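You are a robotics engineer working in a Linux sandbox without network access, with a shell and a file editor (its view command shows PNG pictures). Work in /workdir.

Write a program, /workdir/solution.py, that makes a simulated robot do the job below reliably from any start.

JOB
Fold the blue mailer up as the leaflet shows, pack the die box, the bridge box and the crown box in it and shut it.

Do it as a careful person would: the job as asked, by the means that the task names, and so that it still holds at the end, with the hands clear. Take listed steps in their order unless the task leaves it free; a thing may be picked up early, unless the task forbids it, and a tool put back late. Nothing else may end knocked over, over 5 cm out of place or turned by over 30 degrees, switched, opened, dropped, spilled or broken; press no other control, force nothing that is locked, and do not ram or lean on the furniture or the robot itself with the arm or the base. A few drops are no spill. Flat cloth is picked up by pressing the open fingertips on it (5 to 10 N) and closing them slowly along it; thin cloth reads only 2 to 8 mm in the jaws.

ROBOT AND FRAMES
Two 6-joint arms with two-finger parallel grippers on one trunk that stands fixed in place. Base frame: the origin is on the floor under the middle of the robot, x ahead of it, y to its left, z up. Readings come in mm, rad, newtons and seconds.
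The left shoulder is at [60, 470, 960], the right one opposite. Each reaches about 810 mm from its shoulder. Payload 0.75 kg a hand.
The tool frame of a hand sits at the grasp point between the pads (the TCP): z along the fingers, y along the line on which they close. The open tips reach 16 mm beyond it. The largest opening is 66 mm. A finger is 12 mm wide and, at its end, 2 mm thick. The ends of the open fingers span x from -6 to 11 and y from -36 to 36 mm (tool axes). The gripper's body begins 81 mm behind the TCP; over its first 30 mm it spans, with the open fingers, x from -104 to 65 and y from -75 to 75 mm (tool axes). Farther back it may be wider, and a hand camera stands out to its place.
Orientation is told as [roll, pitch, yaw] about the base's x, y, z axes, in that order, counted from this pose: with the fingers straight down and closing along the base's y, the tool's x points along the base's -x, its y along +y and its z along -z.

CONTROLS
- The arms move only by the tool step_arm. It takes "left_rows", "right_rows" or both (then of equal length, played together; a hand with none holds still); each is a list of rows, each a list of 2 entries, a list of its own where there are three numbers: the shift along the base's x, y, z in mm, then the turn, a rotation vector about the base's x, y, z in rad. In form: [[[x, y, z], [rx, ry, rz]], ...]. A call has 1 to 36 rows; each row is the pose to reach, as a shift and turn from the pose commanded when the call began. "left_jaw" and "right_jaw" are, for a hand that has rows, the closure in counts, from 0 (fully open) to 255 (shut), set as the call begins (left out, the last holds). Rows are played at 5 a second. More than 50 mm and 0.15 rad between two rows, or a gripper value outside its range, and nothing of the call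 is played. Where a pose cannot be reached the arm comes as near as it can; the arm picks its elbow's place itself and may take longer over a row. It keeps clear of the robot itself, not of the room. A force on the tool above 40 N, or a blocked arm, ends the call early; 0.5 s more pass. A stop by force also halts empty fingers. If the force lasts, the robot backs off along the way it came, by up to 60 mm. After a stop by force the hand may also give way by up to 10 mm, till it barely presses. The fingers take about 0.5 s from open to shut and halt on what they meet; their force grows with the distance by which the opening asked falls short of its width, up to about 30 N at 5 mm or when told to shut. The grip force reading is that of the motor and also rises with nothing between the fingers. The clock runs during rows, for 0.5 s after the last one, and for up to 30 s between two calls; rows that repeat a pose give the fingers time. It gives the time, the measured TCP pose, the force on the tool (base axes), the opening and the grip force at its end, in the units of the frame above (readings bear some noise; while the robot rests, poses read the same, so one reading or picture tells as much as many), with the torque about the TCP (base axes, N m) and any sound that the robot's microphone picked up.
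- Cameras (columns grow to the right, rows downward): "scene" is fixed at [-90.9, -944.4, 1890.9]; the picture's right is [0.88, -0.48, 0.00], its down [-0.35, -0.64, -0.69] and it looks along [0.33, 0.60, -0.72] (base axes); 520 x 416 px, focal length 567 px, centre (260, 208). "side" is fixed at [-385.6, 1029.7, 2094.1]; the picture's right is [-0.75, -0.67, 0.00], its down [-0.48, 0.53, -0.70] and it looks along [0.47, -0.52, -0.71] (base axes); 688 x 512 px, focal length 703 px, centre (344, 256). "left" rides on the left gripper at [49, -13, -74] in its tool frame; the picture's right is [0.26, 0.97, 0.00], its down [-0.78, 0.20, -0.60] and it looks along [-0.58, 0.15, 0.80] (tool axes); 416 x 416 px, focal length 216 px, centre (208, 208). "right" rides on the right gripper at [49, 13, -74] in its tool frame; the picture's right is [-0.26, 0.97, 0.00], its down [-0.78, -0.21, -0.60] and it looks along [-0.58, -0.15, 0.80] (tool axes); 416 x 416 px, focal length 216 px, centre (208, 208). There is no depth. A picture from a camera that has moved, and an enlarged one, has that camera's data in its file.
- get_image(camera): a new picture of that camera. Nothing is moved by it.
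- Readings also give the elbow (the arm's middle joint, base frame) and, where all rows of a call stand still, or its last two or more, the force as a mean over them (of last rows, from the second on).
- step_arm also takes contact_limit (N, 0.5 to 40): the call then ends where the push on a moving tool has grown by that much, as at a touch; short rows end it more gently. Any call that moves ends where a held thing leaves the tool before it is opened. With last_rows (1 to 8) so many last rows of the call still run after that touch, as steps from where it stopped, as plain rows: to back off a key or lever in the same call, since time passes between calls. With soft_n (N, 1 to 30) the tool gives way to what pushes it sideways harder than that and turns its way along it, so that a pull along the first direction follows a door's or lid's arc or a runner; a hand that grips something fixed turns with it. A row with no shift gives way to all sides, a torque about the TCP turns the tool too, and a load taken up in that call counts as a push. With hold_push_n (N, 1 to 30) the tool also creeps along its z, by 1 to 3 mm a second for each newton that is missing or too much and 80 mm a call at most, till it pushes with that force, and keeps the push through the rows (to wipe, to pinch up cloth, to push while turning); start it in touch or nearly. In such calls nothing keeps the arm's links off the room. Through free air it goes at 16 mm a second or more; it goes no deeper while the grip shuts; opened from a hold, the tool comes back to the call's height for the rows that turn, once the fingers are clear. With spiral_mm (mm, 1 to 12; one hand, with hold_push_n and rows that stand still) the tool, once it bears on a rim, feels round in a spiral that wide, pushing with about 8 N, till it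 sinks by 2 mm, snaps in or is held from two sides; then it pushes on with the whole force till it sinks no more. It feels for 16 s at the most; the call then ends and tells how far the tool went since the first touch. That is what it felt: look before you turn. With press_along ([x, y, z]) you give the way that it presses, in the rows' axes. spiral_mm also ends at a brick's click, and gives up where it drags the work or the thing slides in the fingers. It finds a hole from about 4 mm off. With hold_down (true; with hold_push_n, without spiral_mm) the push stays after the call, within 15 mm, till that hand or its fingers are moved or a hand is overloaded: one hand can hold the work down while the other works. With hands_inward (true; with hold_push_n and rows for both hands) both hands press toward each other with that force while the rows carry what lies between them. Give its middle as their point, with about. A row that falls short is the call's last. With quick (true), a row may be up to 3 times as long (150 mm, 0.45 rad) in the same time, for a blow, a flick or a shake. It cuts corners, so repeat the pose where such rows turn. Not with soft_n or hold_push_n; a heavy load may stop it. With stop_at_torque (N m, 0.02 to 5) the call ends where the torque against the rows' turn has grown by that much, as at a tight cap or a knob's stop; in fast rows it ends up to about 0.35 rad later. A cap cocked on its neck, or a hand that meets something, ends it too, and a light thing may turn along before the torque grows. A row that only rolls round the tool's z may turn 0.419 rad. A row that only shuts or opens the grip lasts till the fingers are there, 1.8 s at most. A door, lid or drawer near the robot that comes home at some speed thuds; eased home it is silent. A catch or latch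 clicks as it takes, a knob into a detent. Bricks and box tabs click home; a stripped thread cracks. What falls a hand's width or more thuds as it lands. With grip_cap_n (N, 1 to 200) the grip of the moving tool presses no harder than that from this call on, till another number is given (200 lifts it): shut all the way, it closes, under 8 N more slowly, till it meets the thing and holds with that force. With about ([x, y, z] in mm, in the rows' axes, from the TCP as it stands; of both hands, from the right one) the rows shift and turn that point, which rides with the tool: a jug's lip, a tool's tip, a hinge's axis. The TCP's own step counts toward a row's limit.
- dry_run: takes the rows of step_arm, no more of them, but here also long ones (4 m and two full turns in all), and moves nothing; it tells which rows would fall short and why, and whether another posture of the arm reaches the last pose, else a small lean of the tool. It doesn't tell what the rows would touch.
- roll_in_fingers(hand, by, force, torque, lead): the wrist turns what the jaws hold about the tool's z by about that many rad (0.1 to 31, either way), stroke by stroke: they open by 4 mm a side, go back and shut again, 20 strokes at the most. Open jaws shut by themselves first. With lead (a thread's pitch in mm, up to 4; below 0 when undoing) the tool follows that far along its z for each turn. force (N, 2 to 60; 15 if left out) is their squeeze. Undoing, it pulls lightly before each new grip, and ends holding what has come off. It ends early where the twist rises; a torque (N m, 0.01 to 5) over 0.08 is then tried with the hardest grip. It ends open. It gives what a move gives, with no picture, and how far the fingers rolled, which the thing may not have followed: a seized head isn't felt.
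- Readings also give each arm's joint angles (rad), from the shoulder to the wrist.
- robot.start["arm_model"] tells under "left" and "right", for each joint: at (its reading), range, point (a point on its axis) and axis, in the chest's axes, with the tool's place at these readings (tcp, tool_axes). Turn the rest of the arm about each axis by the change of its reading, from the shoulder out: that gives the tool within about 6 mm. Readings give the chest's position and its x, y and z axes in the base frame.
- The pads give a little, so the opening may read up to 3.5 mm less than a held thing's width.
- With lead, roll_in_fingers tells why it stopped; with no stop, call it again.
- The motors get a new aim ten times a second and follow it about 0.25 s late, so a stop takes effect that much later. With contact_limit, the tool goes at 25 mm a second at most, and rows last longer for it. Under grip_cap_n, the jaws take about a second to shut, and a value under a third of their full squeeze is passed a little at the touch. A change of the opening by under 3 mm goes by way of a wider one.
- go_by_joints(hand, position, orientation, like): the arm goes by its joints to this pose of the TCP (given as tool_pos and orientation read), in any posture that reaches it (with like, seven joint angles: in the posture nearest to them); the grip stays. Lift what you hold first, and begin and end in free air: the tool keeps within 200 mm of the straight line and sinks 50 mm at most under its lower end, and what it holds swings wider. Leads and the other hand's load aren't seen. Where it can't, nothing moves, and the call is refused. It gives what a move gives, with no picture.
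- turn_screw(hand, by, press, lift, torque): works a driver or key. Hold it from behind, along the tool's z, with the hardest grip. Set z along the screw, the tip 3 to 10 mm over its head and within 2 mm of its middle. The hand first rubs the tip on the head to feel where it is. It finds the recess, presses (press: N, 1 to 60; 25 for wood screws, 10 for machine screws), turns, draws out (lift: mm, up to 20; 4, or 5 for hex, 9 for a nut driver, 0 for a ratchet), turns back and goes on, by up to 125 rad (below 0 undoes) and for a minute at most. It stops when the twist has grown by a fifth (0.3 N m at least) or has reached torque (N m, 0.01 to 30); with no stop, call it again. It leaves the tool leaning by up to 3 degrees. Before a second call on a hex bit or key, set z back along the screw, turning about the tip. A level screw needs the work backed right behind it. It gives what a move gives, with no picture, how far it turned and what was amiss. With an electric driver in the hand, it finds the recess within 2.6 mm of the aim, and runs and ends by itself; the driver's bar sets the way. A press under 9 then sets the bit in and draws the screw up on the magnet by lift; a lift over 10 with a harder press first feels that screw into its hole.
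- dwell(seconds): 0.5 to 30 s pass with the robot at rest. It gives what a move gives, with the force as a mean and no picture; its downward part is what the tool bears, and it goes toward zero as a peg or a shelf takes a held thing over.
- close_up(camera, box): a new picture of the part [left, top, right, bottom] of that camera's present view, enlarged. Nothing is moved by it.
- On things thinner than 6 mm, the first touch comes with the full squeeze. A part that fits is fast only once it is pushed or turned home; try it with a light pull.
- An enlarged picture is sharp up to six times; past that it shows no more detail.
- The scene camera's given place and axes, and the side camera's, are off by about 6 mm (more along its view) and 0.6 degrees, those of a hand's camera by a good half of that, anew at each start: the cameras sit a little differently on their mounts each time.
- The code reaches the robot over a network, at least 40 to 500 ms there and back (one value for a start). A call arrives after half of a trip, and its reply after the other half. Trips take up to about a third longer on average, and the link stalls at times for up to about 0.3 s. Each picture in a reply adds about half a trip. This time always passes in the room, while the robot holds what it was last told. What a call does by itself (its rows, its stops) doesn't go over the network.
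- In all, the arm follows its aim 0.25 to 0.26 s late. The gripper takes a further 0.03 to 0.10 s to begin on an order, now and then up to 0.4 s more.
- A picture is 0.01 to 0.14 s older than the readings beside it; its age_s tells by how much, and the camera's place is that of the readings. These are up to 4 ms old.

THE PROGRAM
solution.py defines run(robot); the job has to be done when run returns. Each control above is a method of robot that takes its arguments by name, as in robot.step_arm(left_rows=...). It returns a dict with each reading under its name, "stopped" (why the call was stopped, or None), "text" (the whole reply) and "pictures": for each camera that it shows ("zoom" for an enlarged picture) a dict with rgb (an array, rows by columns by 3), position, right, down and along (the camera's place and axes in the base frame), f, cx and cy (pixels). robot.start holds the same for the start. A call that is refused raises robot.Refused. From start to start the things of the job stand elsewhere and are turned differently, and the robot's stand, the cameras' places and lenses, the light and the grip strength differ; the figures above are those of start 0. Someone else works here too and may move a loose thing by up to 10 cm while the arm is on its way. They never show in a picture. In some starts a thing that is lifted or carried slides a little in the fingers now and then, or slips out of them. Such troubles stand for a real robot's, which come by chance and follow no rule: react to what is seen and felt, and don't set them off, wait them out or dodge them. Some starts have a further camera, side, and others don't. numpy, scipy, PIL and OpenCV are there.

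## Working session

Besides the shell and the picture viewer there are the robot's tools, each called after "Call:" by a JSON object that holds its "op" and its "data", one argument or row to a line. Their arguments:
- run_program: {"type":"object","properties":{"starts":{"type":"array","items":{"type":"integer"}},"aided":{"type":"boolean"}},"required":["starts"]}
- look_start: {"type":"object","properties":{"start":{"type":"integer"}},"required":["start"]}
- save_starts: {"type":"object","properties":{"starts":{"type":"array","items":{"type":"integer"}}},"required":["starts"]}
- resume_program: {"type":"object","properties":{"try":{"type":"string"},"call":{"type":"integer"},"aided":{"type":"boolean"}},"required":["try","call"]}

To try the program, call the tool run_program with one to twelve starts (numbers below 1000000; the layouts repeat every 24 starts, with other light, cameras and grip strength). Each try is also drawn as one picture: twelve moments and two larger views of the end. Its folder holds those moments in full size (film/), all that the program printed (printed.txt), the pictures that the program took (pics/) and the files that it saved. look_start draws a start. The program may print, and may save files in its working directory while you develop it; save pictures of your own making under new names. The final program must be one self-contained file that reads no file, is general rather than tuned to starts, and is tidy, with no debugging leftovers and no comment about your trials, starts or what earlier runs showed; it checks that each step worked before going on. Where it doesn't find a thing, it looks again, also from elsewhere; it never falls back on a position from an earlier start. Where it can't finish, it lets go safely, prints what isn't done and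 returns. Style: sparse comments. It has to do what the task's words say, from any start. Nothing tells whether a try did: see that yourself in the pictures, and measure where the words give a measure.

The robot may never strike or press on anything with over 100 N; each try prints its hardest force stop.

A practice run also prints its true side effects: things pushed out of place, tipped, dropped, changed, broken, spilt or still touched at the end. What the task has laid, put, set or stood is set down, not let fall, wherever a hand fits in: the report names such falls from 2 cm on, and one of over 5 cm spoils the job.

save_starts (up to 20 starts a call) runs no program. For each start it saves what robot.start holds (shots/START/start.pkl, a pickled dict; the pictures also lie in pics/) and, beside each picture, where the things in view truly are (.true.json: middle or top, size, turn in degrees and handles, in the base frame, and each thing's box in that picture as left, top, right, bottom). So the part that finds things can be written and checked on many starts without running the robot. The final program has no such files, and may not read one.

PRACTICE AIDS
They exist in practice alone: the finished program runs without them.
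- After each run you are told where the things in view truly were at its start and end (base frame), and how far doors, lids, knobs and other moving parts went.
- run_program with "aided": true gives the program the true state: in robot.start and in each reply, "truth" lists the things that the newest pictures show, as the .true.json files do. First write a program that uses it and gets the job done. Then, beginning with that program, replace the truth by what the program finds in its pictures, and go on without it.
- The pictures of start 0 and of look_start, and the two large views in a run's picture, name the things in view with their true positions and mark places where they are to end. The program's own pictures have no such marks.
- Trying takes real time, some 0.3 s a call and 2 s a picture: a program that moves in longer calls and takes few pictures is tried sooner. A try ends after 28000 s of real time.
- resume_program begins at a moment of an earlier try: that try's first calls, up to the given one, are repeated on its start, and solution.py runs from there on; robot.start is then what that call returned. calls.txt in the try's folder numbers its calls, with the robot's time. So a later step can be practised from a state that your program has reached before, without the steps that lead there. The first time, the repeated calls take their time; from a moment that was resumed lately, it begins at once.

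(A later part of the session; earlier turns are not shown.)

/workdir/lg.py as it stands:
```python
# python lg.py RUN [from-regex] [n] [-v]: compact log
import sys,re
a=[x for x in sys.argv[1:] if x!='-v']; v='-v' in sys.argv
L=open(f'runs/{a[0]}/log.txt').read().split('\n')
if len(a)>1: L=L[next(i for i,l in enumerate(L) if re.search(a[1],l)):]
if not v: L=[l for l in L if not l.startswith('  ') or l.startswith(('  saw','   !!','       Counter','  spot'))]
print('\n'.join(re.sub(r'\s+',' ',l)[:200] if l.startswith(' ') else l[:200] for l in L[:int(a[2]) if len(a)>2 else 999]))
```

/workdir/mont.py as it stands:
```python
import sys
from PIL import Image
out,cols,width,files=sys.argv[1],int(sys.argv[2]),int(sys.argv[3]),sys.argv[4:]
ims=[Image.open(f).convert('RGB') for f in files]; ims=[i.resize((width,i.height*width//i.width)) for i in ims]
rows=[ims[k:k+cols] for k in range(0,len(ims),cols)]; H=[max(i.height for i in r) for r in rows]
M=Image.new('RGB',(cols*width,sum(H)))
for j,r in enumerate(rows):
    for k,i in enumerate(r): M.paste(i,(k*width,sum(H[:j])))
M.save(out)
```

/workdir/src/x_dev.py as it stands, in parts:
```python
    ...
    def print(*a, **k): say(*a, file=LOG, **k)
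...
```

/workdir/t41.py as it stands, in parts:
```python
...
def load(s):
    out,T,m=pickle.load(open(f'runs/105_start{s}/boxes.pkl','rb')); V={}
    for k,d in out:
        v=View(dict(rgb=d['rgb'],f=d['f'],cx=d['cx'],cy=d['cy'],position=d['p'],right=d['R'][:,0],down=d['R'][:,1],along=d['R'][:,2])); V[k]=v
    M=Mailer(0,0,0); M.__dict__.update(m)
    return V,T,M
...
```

```bash
cd /workdir; cat src/pack.py; cat src/x_dev.py | head -170
```

```text
# ---------------------------------------------------------------- packing
# Staggered, so that the fingers round one box miss the others, and clear of where the wings and the tuck flap go.
SEATS = {'die box': (19, 33), 'bridge box': (-26, -30), 'crown box': (24, -28)}


class Packer(Folder):
    def inside(self, p):
        u, v, _ = np.abs(self.mailer.local(p))
        return u < HALF_U and v < HALF_V

    def floor(self, name, p):
        """The point under p on which this block would stand."""
        board = self.blocks.get('board')
        if name == 'board':
            height = 0
        elif self.inside(p):
            height = CARD
        else:
            height = KINDS['board'][0][2] * (not board or board.gap(p[None]) < 0)
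        return np.r_[p[:2], TABLE + height]

    def notice(self, name, views, near, radius):
        block = spot(name, views, self.floor(name, near), radius)
        if block and block.p[2] != self.floor(name, block.p)[2]:
            block = spot(name, views, self.floor(name, block.p), 12) or block
        if block:
            before = self.blocks.get(name, block).yaw
            alike = np.pi / 2 if block.size[0] == block.size[1] else np.pi
            self.blocks[name] = Block(name, block.p, before + (block.yaw - before + alike / 2) % alike - alike / 2)
            self.spotted(self.blocks[name])
            return self.blocks[name]

    def sights(self, centre):
        """Pictures of a part of the table: from the fixed cameras, then from the right hand, from place after place."""
        yield [self.fixed_view(name, centre, 260) for name in self.trusted]
        arm = self.right
        for turned, (x, y) in itertools.product((0, 45), ((0, 0), (100, 0), (-100, 0), (0, 110), (0, -110))):
            target = centre + [x, y, 0]
            pose = self.viewpoint(arm, pointing(bearing(target - arm.shoulder) + turned, 80), target, 300, PAST_FINGERS)
            if not self.hindrance(arm, [pose], OPEN, margin=20):
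                self.travel(arm, *pose, OPEN)
                yield [self.hand_view(arm)]

    def find(self, name, near, radius=330):
        for views in self.sights(near):
            if self.notice(name, views, near, radius):
                return self.blocks[name]
        raise Trouble(f'the {name} was not found')

    def grasp_pose(self, box, spin, lean, tilt=0):
        """Fingers on both sides of the box's first dimension; they lean along its sides, and tilt across them."""
        heading = np.degrees(box.yaw) + 90 + spin
        R = turn(np.radians(tilt) * np.array([cos(heading), sin(heading), 0])) @ pointing(heading, 90 - lean)
        return box.p + (4 + abs(sin(tilt)) * 22) * UP + sole(R), R

    def seat_pose(self, box, grasp, lean, tilt):
        """The hand's pose that sets the box down in its place, and by how many degrees the box then slants.

        The hand leans away from the lid, and tilts away from the nearer side."""
        m, (u, v) = self.mailer, SEATS[box.name]
        R = turn(np.radians(tilt) * np.sign(v) * m.R[:, 0]) @ pointing(np.degrees(m.yaw) + 180, 90 + lean)
        p0, R0 = self.grasp_pose(box, *grasp[:2])
        axes = R @ R0.T @ box.R
        foot = m.at(u, v, CARD / 2) + np.abs(axes[2, :2]) @ box.size[:2] / 2 * UP
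        return foot + R @ R0.T @ (p0 - box.p), R, np.degrees(np.arccos(min(1, axes[2, 2])))

    def grasps(self, arm, box):
        """The grasps within reach, each with its rank. A box that is taken a little askew turns in the jaws."""
        spins = (0, 90, 180, 270) if box.size[0] == box.size[1] else (0, 180)
        for spin, skew, lean in itertools.product(spins, (0, 12, -12), range(-36, 41, 4)):
            for tilt in (0, 4, -4, 8, -8):
                p, R = self.grasp_pose(box, spin + skew, lean, tilt)
                if arm.room([(p, R), (p - 50 * R[:, 2], R), (p + 30 * UP, R)]) > 0.02:
                    yield 1.5 * abs(tilt) + 0.15 * abs(lean) + abs(skew) + arm.swing(R), (spin + skew, lean, tilt)
                    break

    def handling(self, arm, box):
        """The clear grasp and the clear way to set the box down that slant it least."""
        @functools.cache
        def can_take(grasp):
            return not self.hindrance(arm, [self.grasp_pose(box, *grasp)], OPEN, [box.name, 'board'], margin=2)

        def can_set(grasp, seat, margin):
            p, R, _ = self.seat_pose(box, grasp, *seat)
            return not self.hindrance(arm, [(p + k * UP, R) for k in (0, 35, 75)], box.size[0] + 7, BOXES, margin=margin)

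        grasps = list(self.grasps(arm, box))
        for margin in 3.5, 1.5:
            seats = [seat for seat in itertools.product(range(0, 33, 4), (3, 8, 12, 15)) if can_set((0, -seat[0]), seat, margin)]
            pairs = [(rank + self.seat_pose(box, grasp, *seat)[2], grasp, seat) for rank, grasp in grasps for seat in seats]
            for _, grasp, seat in sorted(pairs):
                if can_take(grasp) and can_set(grasp, seat, margin - 1):
                    return grasp, seat
        raise NoWay(f'the {box.name} is out of reach')

    def pick(self, arm, name):
        box, seen = self.blocks[name], True
        for _ in range(5):
            grasp, seat = self.handling(arm, box)
            p, R = self.grasp_pose(box, *grasp)
            self.travel(arm, p - 50 * R[:, 2], R, OPEN, 50)
            self.settle(arm, within=2)
            aimed, searched, seen = box, not seen, self.notice(name, [self.hand_view(arm)], box.p, 130)
            if searched and not seen:
                break
            box = seen or self.find(name, box.p)
            if seen and np.abs(box.top - aimed.top).max() < 12:
                break
        else:
            raise Trouble(f'the {name} kept moving')
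        p, R = self.grasp_pose(box, *grasp)
        print('   grasp', grasp, 'seat', seat, 'slant', round(self.seat_pose(box, grasp, *seat)[2]))
        self.move({arm: [(p - 26 * R[:, 2], R)]}, speed=70)
        self.settle(arm)
        self.move({arm: [(p, R)]}, speed=50)
        self.grip(arm, 0)
        self.glimpse('gripped', arm)
        if abs(arm.width - box.size[0] + 1) > 4:
            self.grip(arm, OPEN)
            raise Trouble(f'the grasp missed the {name}')
        del self.blocks[name]
        return box, grasp, seat

    def stow(self, arm, box, grasp, seat):
        """Carries the held box round the front of the lid and lowers it into its place."""
        self.move({arm: [self.over(arm, *arm.aim, 45)]}, speed=70)
        p, R, _ = self.seat_pose(box, grasp, *seat)
        self.travel(arm, self.mailer.at(-35, -180, 50), R, arm.width, 45)
        self.travel(arm, p + 80 * UP, R, arm.width)
        self.look(None, shift=4)
        aimed, (p, R, _) = p, self.seat_pose(box, grasp, *seat)
        if np.linalg.norm(p - aimed) > 15:
            raise Trouble('the mailer has moved')
        self.move({arm: [(p + 75 * UP, R), (p + 55 * UP, R)]}, speed=70)
        self.settle(arm, within=1.5)
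        self.move({arm: [(p + 8 * UP, R), (p - UP, R, -2 * UP)]}, speed=45)
        self.glimpse('set', arm)

    def pack(self, arm, name):
        """Puts a box into the mailer, or back where it stood, and looks where it has got to."""
        if name not in self.blocks:
            self.find(name, self.mailer.at(0, -150, 0))
        self.stand_back(self.other(arm))
        box, grasp, seat = self.pick(arm, name)
        try:
            self.stow(arm, box, grasp, seat)
        except Trouble as trouble:
            print(f'the {name} was not packed: {trouble}')
            if arm.width > box.size[0] - 6 and arm.p[2] > TABLE + 35:
                self.travel(arm, *self.grasp_pose(box, *grasp), arm.width, 45)
        self.grip(arm, box.size[0] + 7)
        p, R = arm.aim
        self.move({arm: [(p + 6 * UP, R), self.over(arm, p, R, 88)]}, speed=70)
        self.grip(arm, OPEN)
        if not self.notice(name, [self.hand_view(arm)], p, 70):
            self.find(name, p)
import pickle
from PIL import Image
np.set_printoptions(precision=1, suppress=True, linewidth=200)
say = print
if __name__ != 'sol':
    LOG = open('log.txt', 'w', buffering=1)
    def print(*a, **k): say(*a, file=LOG, **k)
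class Dev:
    n = 0
    calls = 0
    def call(self, control, **a):
        r = super().call(control, **a)
        self.calls += 1
        if 'truth' in r:
            self.now = {t['name']: t for t in r['truth']}
            self.T = {**(self.T if control in ('get_image', 'close_up') else {}), **self.now} if control in ('get_image', 'close_up') else {}
        if 't' in r: self.t = r['t']
        if 'left_tool_pos' in r: self.last = r
        if r.get('stopped') or 'click' in r.get('text', '') or 'thud' in r.get('text', '') or 'sound' in r:
            print('   !!', self.calls, (r.get('stopped') or '')[:75], r.get('stopped') and [np.round(r[a + '_ft_force']) for a in ('left', 'right')], [l for l in r['text'].split('\n') if 'click' in l or 'thud' in l][:2])
        if any('out of reach' in k or 'short' in k for k in r): print('   !! SHORT', self.calls + 0, {k: v for k, v in r.items() if 'reach' in k or 'short' in k}, [(a.p - a.aim[0]) for a in self.arms], r['text'][:300].replace('\n', '|'))
        return r
    whys = []; T = {}; now = {}
    @property
    def real(self): return type(self.robot).__name__ != 'Mock'
    def glimpse(self, tag, arm, *names):
        if not self.real: return
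        self.call('get_image', camera=arm.name); now = self.now; m = self.mailer
        print(f"  {tag} #{self.calls} at{m.local(arm.p)} e{(arm.p - arm.aim[0]) @ m.R} F{np.round(np.array(self.last[arm.name + '_ft_force']) @ m.R)} w{arm.width}", now.get('dispatch board' if tag == 'push' else 'blue mailer', {}).get('centre'), now.get('dispatch board', {}).get('yaw') if tag == 'push' else '', *[now.get(self.true_name(n), {}).get('now') for n in names])
    def saw(self, m, views):
        T = self.T; t = T.get('blue mailer'); ab = lambda n: n[:2] if isinstance(n, str) else 'rl'[n[1] > 0] + ''.join(w[0] for w in n[0].split('_'))
        out = []
        for n in NAMES[1:]:
            k = T.get(self.true_name(n), {}).get('now')
            if abs(m[n] - self.said.get(n, 0)) > 4 or k is not None and abs(k - m[n]) > 3.5:
                out.append(f"{ab(n)}={m[n]:.0f}" + (f"({k:.0f})" if k is not None and abs(k - m[n]) > 2 else '?' if k is None and T else ''))
                self.said = {**self.said, n: m[n]}
        print(f"  saw z{self.n} #{self.calls} t{self.t:.0f} {m.p[:2]} {np.degrees(m.yaw):.1f}", f"e{(m.p - t['centre'])} {np.degrees(m.yaw) - t['yaw'] - 90:.1f}" if t else '', f"{share_found(views):.2f}", *out)
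        pickle.dump(dict(tag='look', truth=T, before=self.mailer.__dict__, mailer=m.copy().__dict__, arms=[(a.q, a.offset, a.width) for a in self.arms],
                         views={k: {j: x for j, x in v.__dict__.items() if j not in ('blue', 'tint', 'dark', 'dim', 'votes')} for k, v in enumerate(views)}), open(f'v{self.n:02d}.pkl', 'wb'))
        ims = []
        for v in views:
            im = v.rgb.copy()
            for p in edges_in_view(m, v)[2][::2]: cv2.circle(im, np.round(p - .5).astype(int).tolist(), 1, (255, 255, 0), -1)
            ims.append(cv2.resize(im, (v.width * 416 // v.height, 416)))
        self.keep(np.hstack(ims), 'look')
    said = {}
    def look(self, *a, **k):
        m = super().look(*a, **k); self.store(str(self.calls), quiet=True); return m
    def hindrance(self, arm, poses, width, touch=(), alone=False, margin=4, mailer=None):
        why = super().hindrance(arm, poses, width, touch, alone, margin, mailer)
        if why == 'the card' and len(poses) == 1 and mailer:
            out = []
            for n in NAMES:
                c = mailer.cloud([k for k in NAMES if k != n]); r = c[c[:, 2] > TABLE + 5]
                out.append((body_gap(c, *poses[0][:2]) - 2, 'body', str(n)))
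                if n not in touch: out.append((finger_gap(r, *poses[0][:2], width), 'finger', str(n)))
            why = ' '.join(min(out)[1:])
        return why
    def why(self, why, poses):
        arm = self.worker
        if why == 'the joints':
            q = np.unwrap([arm.joints(*p[:2]) for p in poses], axis=0); lo, hi = q - arm.LOW, arm.HIGH - q
            k, j = np.unravel_index(np.minimum(lo, hi).argmin(), q.shape); why = f"q{j}{'-' if lo[k, j] < 0 else '+'}"
        elif not why:
            o = self.other(arm); why = f'gap{min(min(body_gap(h, *o.aim), finger_gap(h, *o.aim, 14)) for h in [hand_points(*p[:2], 20) for p in poses]) // 5 * 5:.0f}'
        self.whys = self.whys + [why]
        if __import__('os').environ.get('V'): print('       ', np.round(poses[0][1][:, 2] @ self.mailer.R, 2).tolist(), np.round(poses[0][1][:, 0] @ self.mailer.R, 1).tolist(), why)
    def chosen(self, arm, poses, stance, gap):
        m = self.mailer; f = lambda v: np.round(v @ m.R, 2).tolist()
        print(f"     {arm.name} z{f(poses[0][1][:, 2])}>{f(poses[-1][1][:, 2])} x{poses[0][1][:, 0] @ m.R} other at{m.local(stance[0])} z{f(stance[1][:, 2])} x{stance[1][:, 0] @ m.R} gap {gap:.0f}")
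    def arrange(self, *a):
        self.whys = []; self.worker = a[0]
        try: return super().arrange(*a)
        except Trouble:
            print('      ', collections.Counter(self.whys)); raise
    probing = True
    def probe(self, tag, arm, name, width):
        if not self.probing: return
        self.call('get_image', camera=arm.name); R = arm.R; m = self.mailer
        y = R[:, 1] * np.sign(R[:, 1] @ -self.outward(name)); now = getattr(self, 'now', {})
        print(f" {tag} tip{m.local(arm.p - width / 2 * y - sole(R))} e{(arm.p - arm.aim[0]) @ m.R} a={now.get(self.true_name(name), {}).get('now')} c{now.get('blue mailer', {}).get('centre')} w{arm.width}")
    def probe_all(self, arm, m):
        if self.probing != 2: return
        v = self.fixed_view('side', m.at(20, 0, 50), 260); self.keep(v.rgb, 'p')
        self.ang(f"  e{(arm.p - arm.aim[0]) @ m.R} w{arm.width}", 2.5)
    def show(self, tag='', *arms):
        print(f'{tag} #{self.calls} t{self.t:.0f}', *[f"{a.name[0]} at{self.mailer.local(a.p)} e{(a.p - a.aim[0]) @ self.mailer.R} F{np.round(np.array(self.last[a.name + '_ft_force']) @ self.mailer.R)} w{a.width}" for a in arms or self.arms])
    def ang(self, tag='', thr=0.9):
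        now = getattr(self, 'now', {})
        m = now.get('blue mailer', {})
        ab = lambda n: ''.join(w[0] for w in n.split()[2:]) + ('' if len(n.split()) > 3 else n.split()[-1][1:])
        print('  ', tag, m.get('centre'), m.get('yaw'), m.get('tilt'), ' '.join(f"{ab(n)}={t['now']:.0f}" for n, t in sorted(now.items()) if 'now' in t and abs(t['now']) > thr))
    def snap(self, tag, centre=None, radius=200, cams=None):
        for name in cams or self.fixed:
            v = self.fixed_view(name, self.mailer.at(20, 0, 50) if centre is None else centre, radius) if name in self.fixed else self.hand_view(getattr(self, name))
            self.keep(v.rgb, f'{tag}_{name}')
            self.ang(tag + ' ' + name)
    def keep(self, rgb, name):
        Image.fromarray(rgb).save(f'z{self.n:02d}_{name}.png'); self.n += 1
    def store(self, tag, quiet=False):
        self.snapshots = getattr(self, 'snapshots', {})
        for v in self.fixed.values():
            for k in ('rgb', 'blue', 'tint', 'dark', 'dim', 'votes'): v.__dict__.pop(k, None)
        d = {k: v for k, v in self.__dict__.items() if k not in ('robot', 'worker', 'snapshots', 'arms', 'left', 'right', 'fixed', 'mailer', 'last', 'now')}
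        d.update(home=None, _home=(self.home.p, self.home.yaw))
        d.update(holder=self.holder and self.holder.name, blocks={}, _blocks={k: (b.p, b.yaw) for k, b in self.blocks.items()})
        d.update(_arms=[a.__dict__ for a in self.arms], _fixed={k: v.__dict__ for k, v in self.fixed.items()}, _mailer=self.mailer.__dict__)
        pickle.dump(d, open(f'state_{tag}.pkl', 'wb'))
        if not quiet: print(f'== state {tag} after call {self.calls}, t {self.t:.0f}')
    def restore(self, robot, blob):
        import base64, zlib
        d = pickle.loads(zlib.decompress(base64.b64decode(blob)))
        def make(cls, dd):
            o = cls.__new__(cls); o.__dict__.update(dd); return o
        self.left, self.right = self.arms = [make(Arm, a) for a in d.pop('_arms')]
        self.fixed = {k: make(View, v) for k, v in d.pop('_fixed').items()}
        self.mailer = make(Mailer, d.pop('_mailer'))
        self.blocks, self.holder, self.touched, self.done, self.tries, self.fast, self.cramped = {}, None, [], set(), collections.Counter(), {}, False; self.guesses, self.presses, self.clicks, self.headroom = [], 0, 0, {1: 0, -1: 0}; d.pop('things', 0)
        self.__dict__.update(d); self.robot = robot; self.last = robot.start
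        self.holder = self.holder and getattr(self, self.holder); self.blocks = {k: Block(k, *v) for k, v in d.get('_blocks', {}).items()}
        if '_home' in d: self.home = Block('board', *d['_home'])
        return self
    TRUE = {'front': 'front wall', 'back': 'back wall', 'lid': 'lid', 'tuck': 'tuck flap', 'front_ear': 'front ear', 'back_ear': 'back ear', 'wing': 'lid wing', 'outer': 'outer wall', 'top': 'wall top', 'inner': 'inner wall'}
    def true_name(self, n):
        return 'blue mailer ' + (self.TRUE[n] if isinstance(n, str) else ('left ' if n[1] > 0 else 'right ') + self.TRUE[n[0]])
    def peek(self, tag, centre=None, radius=220, hands=None, save=True, expect=None, keep=False):
        m = self.mailer.copy() if keep else self.mailer; T = {}; views = {}
        for name in list(self.fixed) + [a.name for a in (self.arms if hands is None else hands)]:
            views[name] = self.fixed_view(name, m.at(30, 0, 50) if centre is None else centre, radius) if name in self.fixed else self.hand_view(getattr(self, name))
            T.update(self.now)
        self.now = T; before = m.copy()
        for n in NAMES[1:]:
            t = T.get(self.true_name(n))
            if t: m[n] = t['now']
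        t = T.get('blue mailer')
        if t:
            if not hasattr(self, 'bias'): self.bias = (m.p - t['centre'], m.yaw - np.radians(t['yaw']))
            m.p, m.R = np.r_[(t['centre'] + self.bias[0])[:2], 741.5], turn([0, 0, np.radians(t['yaw']) + self.bias[1]])
        if save:
            pickle.dump(dict(tag=tag, truth=T, before=before.__dict__, mailer=m.copy().__dict__, arms=[(a.q, a.offset, a.width) for a in self.arms],
                             views={k: {j: x for j, x in v.__dict__.items() if j not in ('blue', 'tint', 'dark', 'dim', 'votes')} for k, v in views.items()}), open(f'v{self.n:02d}_{tag}.pkl', 'wb'))
            H = 416
            self.keep(np.hstack([cv2.resize(v.rgb, (v.width * H // v.height, H)) for v in views.values()]), tag)
        if not keep: fit(m, list(views.values()), unsure(1.5, 0.7, creases=0.5), reaches=(4, 3, 2, 1.5))
        self.ang(tag); self.T = T
    def dev_things(self, T=None):
        self.blocks = {n: Block(n, c, np.radians(y)) for n, c, y in (('board', (507, -183, 740), -93), ('die box', (587, -188, 745), -87), ('bridge box', (502, -183, 745), -94), ('crown box', (422, -178, 745), -100))}
    def spotted(self, block):
        t = self.now.get(block.name.replace('board', 'dispatch board')); al = 90 if block.name[0] == 'c' else 180
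        print(f"  spot {block.name} {block.p} {np.degrees(block.yaw):.0f}", f"local{self.mailer.local(block.p)[:2]}" if self.inside(block.p) else '', f"e{block.p[:2] - t['centre'][:2]} {(np.degrees(block.yaw) - t['yaw'] + al / 2) % al - al / 2:.0f} z{t['centre'][2]} tilt{t['tilt']}" if t else '')
    def steps(self, n=99, until=None):
        for _ in range(n):
            step = self.next_step()
            if not step or until and until in step[0]: break
            self.advance(*step)
```

```bash
cd /workdir; python lg.py 116_start43 'press the right side home' 60 -v | cut -c1-220; ls runs/116_start43 | head -30; grep -v "^ " runs/116_start43/printed.txt | tail -15 | cut -c1-300
```

```text
press the right side home
 right z[0.17, 0.0, -0.98]>[0.17, 0.0, -0.98] x[-0. 1. 0.] other at[-58.7 57.1 44.4] z[0.05, -0.34, -0.94] x[-0. -0.9 0.3] gap 50
 seat #536 at[ -9.2 -83.8 66.6] e[-3.2 1.2 0.2] F[ -3. -10. 23.] w0.1 [355.0, 93.0, 741.0] 88.3 85.9 None
 saw z31 #542 t888 [359. 96.3] 4.3 e[4. 3.3 0.5] 0.3 0.60 li=95(91) rt=80(87) ri=97(92)
let go of the mailer
 saw z32 #551 t906 [364.7 61.5] 8.8 e[4.7 3.5 0.5] -0.2 0.61 li=95(91) rt=85(87)
pack the die box
 spot die box [633.9 -36.9 745. ] 130 e[0.9 2.1] 0 z755.0 tilt0
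 grasp (180, 40, -4) seat (16, 12) slant 57
 gripped #562 at[ 252.8 -137.7 14.7] e[1.9 0.9 2.3] F[-10. -6. 2.] w49.3 [360.0, 58.0, 741.0] 
 saw z33 #569 t934 [361.6 59.3] 9.9 e[ 33.6 -100.7 0.5] 7.9 0.06
 saw z34 #569 t934 [331.9 163.8] 1.8 e[3.9 3.8 0.5] -0.2 0.58
the die box was not packed: the mailer has moved
 spot die box [634.9 -38.3 745. ] 129 e[1.9 2.7] -0 z755.0 tilt0
bring the mailer to the boxes
 saw z35 #591 t971 [363.7 59.4] 8.4 e[3.7 4.4 0.5] 0.4 0.56 li=95(91)
pack the die box
 resync right [1.1 0.1 1. 0.2]
 spot die box [633.7 -38.5 745. ] 130 e[0.7 2.5] 0 z755.0 tilt0
 grasp (180, 40, 0) seat (16, 12) slant 57
 gripped #603 at[ 253.1 -136.6 11.4] e[ 0.3 -0.4 0.7] F[-5. -3. 3.] w48.8 [360.0, 55.0, 741.0] 
 saw z36 #610 t999 [356. 64.4] 7.1 e[ 35. -163.6 0.5] 7.1 0.06
 saw z37 #610 t999 [325.8 239.3] 0.5 e[ 4.8 11.3 0.5] 0.5 0.30
 saw z38 #614 t999 [355.9 64.4] 7.1 e[ 34.9 -163.6 0.5] 7.1 0.06
 saw z39 #614 t999 [325.3 239.3] 0.6 e[ 4.3 11.3 0.5] 0.6 0.30
 saw z40 #618 t999 [355.7 64.3] 6.8 e[ 34.7 -163.7 0.5] 6.8 0.06
 saw z41 #618 t999 [325. 239.2] 0.6 e[ 4. 11.2 0.5] 0.6 0.28
the die box was not packed: the mailer was lost from sight
 resync right [0.7 0.2 1.1 0.3]
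 spot die box [635.6 -39.2 745. ] 128 e[1.6 3.8] 0 z755.0 tilt0
pack the die box
 spot die box [636.7 -39.7 745. ] 129 e[2.7 3.3] 1 z755.0 tilt0
 grasp (180, 40, 0) seat (16, 12) slant 57
 gripped #638 at[ 257.1 -138.7 11.4] e[ 1.4 -0.9 0.7] F[-11. -7. 4.] w49.0 [321.0, 228.0, 741.0] 
 saw z42 #645 t1050 [356.8 64.6] 7.7 e[ 35.8 -163.4 0.5] 7.7 0.06
 saw z43 #645 t1050 [326.1 239.2] 0.7 e[ 5.1 11.2 0.5] 0.7 0.31
 saw z44 #649 t1050 [357.3 63.7] 7.6 e[ 36.3 -164.3 0.5] 7.6 0.06
 saw z45 #649 t1050 [325.9 239.3] 0.8 e[ 4.9 11.3 0.5] 0.8 0.31
 saw z46 #653 t1050 [357.1 64.1] 7.6 e[ 36.1 -163.9 0.5] 7.6 0.06
 saw z47 #653 t1050 [326. 239.] 0.7 e[ 5. 11. 0.5] 0.7 0.31 lt=85(88)
the die box was not packed: the mailer was lost from sight
 spot die box [636.7 -42.6 745. ] 128 e[1.7 2.4] 0 z755.0 tilt0
pack the die box
 spot die box [638.1 -41.5 745. ] 129 e[3.1 3.5] 1 z755.0 tilt0
 grasp (180, 40, 0) seat (16, 12) slant 57
 gripped #670 at[ 258. -141.9 9.7] e[ 1.2 -2.1 -1. ] F[-7. -3. 3.] w48.8 [321.0, 228.0, 741.0] 
 saw z48 #677 t1099 [357. 64.] 7.5 e[ 36. -164. 0.5] 7.5 0.06
 saw z49 #677 t1099 [325.7 239. ] 0.6 e[ 4.7 11. 0.5] 0.6 0.31
 saw z50 #681 t1099 [356.3 64.3] 6.8 e[ 35.3 -163.7 0.5] 6.8 0.06
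 saw z51 #681 t1099 [325.5 237.9] 0.6 e[4.5 9.9 0.5] 0.6 0.29
 saw z52 #685 t1099 [356.7 65. ] 7.5 e[ 35.7 -163. 0.5] 7.5 0.06
 saw z53 #685 t1099 [325.8 239.1] 0.6 e[ 4.8 11.1 0.5] 0.6 0.29
the die box was not packed: the mailer was lost from sight
 spot die box [637.5 -42.7 745. ] 129 e[1.5 3.3] -0 z755.0 tilt0
pack the die box
 spot die box [639.6 -41.7 745. ] 129 e[3.6 4.3] -0 z755.0 tilt0
 grasp (180, 40, 0) seat (16, 12) slant 57
 gripped #702 at[ 258.3 -140.6 10.2] e[ 0. -0.3 -0.5] F[-1. -2. 3.] w48.7 [321.0, 228.0, 741.0] 
 saw z54 #709 t1148 [357. 65.2] 7.7 e[ 36. -162.8 0.5] 7.7 0.06
 saw z55 #709 t1148 [325.5 239. ] 0.4 e[ 4.5 11. 0.5] 0.4 0.30
calls.txt
film
film.png
log.txt
pics
printed.txt
solution.py
state_108.pkl
state_133.pkl
state_152.pkl
state_166.pkl
state_178.pkl
state_195.pkl
state_212.pkl
state_230.pkl
state_242.pkl
state_261.pkl
state_280.pkl
state_293.pkl
state_309.pkl
state_32.pkl
state_322.pkl
state_334.pkl
state_339.pkl
state_366.pkl
state_393.pkl
state_405.pkl
state_417.pkl
state_430.pkl
state_439.pkl
FAILED 756 Trouble('could not pack the die box') {'push the board aside': 4, 'raise the left inner wall': 2, 'press the left side home': 3, 'let go of the mailer': 2, 'pack the die box': 7}
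```

```bash
cd /workdir; sed -n 560,572p runs/116_start43/calls.txt | cut -c1-250; ls runs/116_start43/*.png | tail -40 | head -12; python mont.py m.png 1 1500 runs/116_start43/z32_look.png runs/116_start43/z34_look.png runs/116_start43/z37_look.png
```

```text
560 920.8 s step_arm
561 922.6 s step_arm
562 922.9 s get_image
563 924.3 s step_arm
564 931.1 s step_arm
565 934.1 s step_arm
566 934.4 s close_up
567 934.8 s close_up
568 935.1 s get_image
569 935.5 s get_image
570 945.6 s step_arm
571 946.5 s step_arm
572 947.9 s step_arm
runs/116_start43/z26_look.png
runs/116_start43/z27_look.png
runs/116_start43/z28_look.png
runs/116_start43/z29_look.png
runs/116_start43/z30_look.png
runs/116_start43/z31_look.png
runs/116_start43/z32_look.png
runs/116_start43/z33_look.png
runs/116_start43/z34_look.png
runs/116_start43/z35_look.png
runs/116_start43/z36_look.png
runs/116_start43/z37_look.png
```

View /workdir/m.png

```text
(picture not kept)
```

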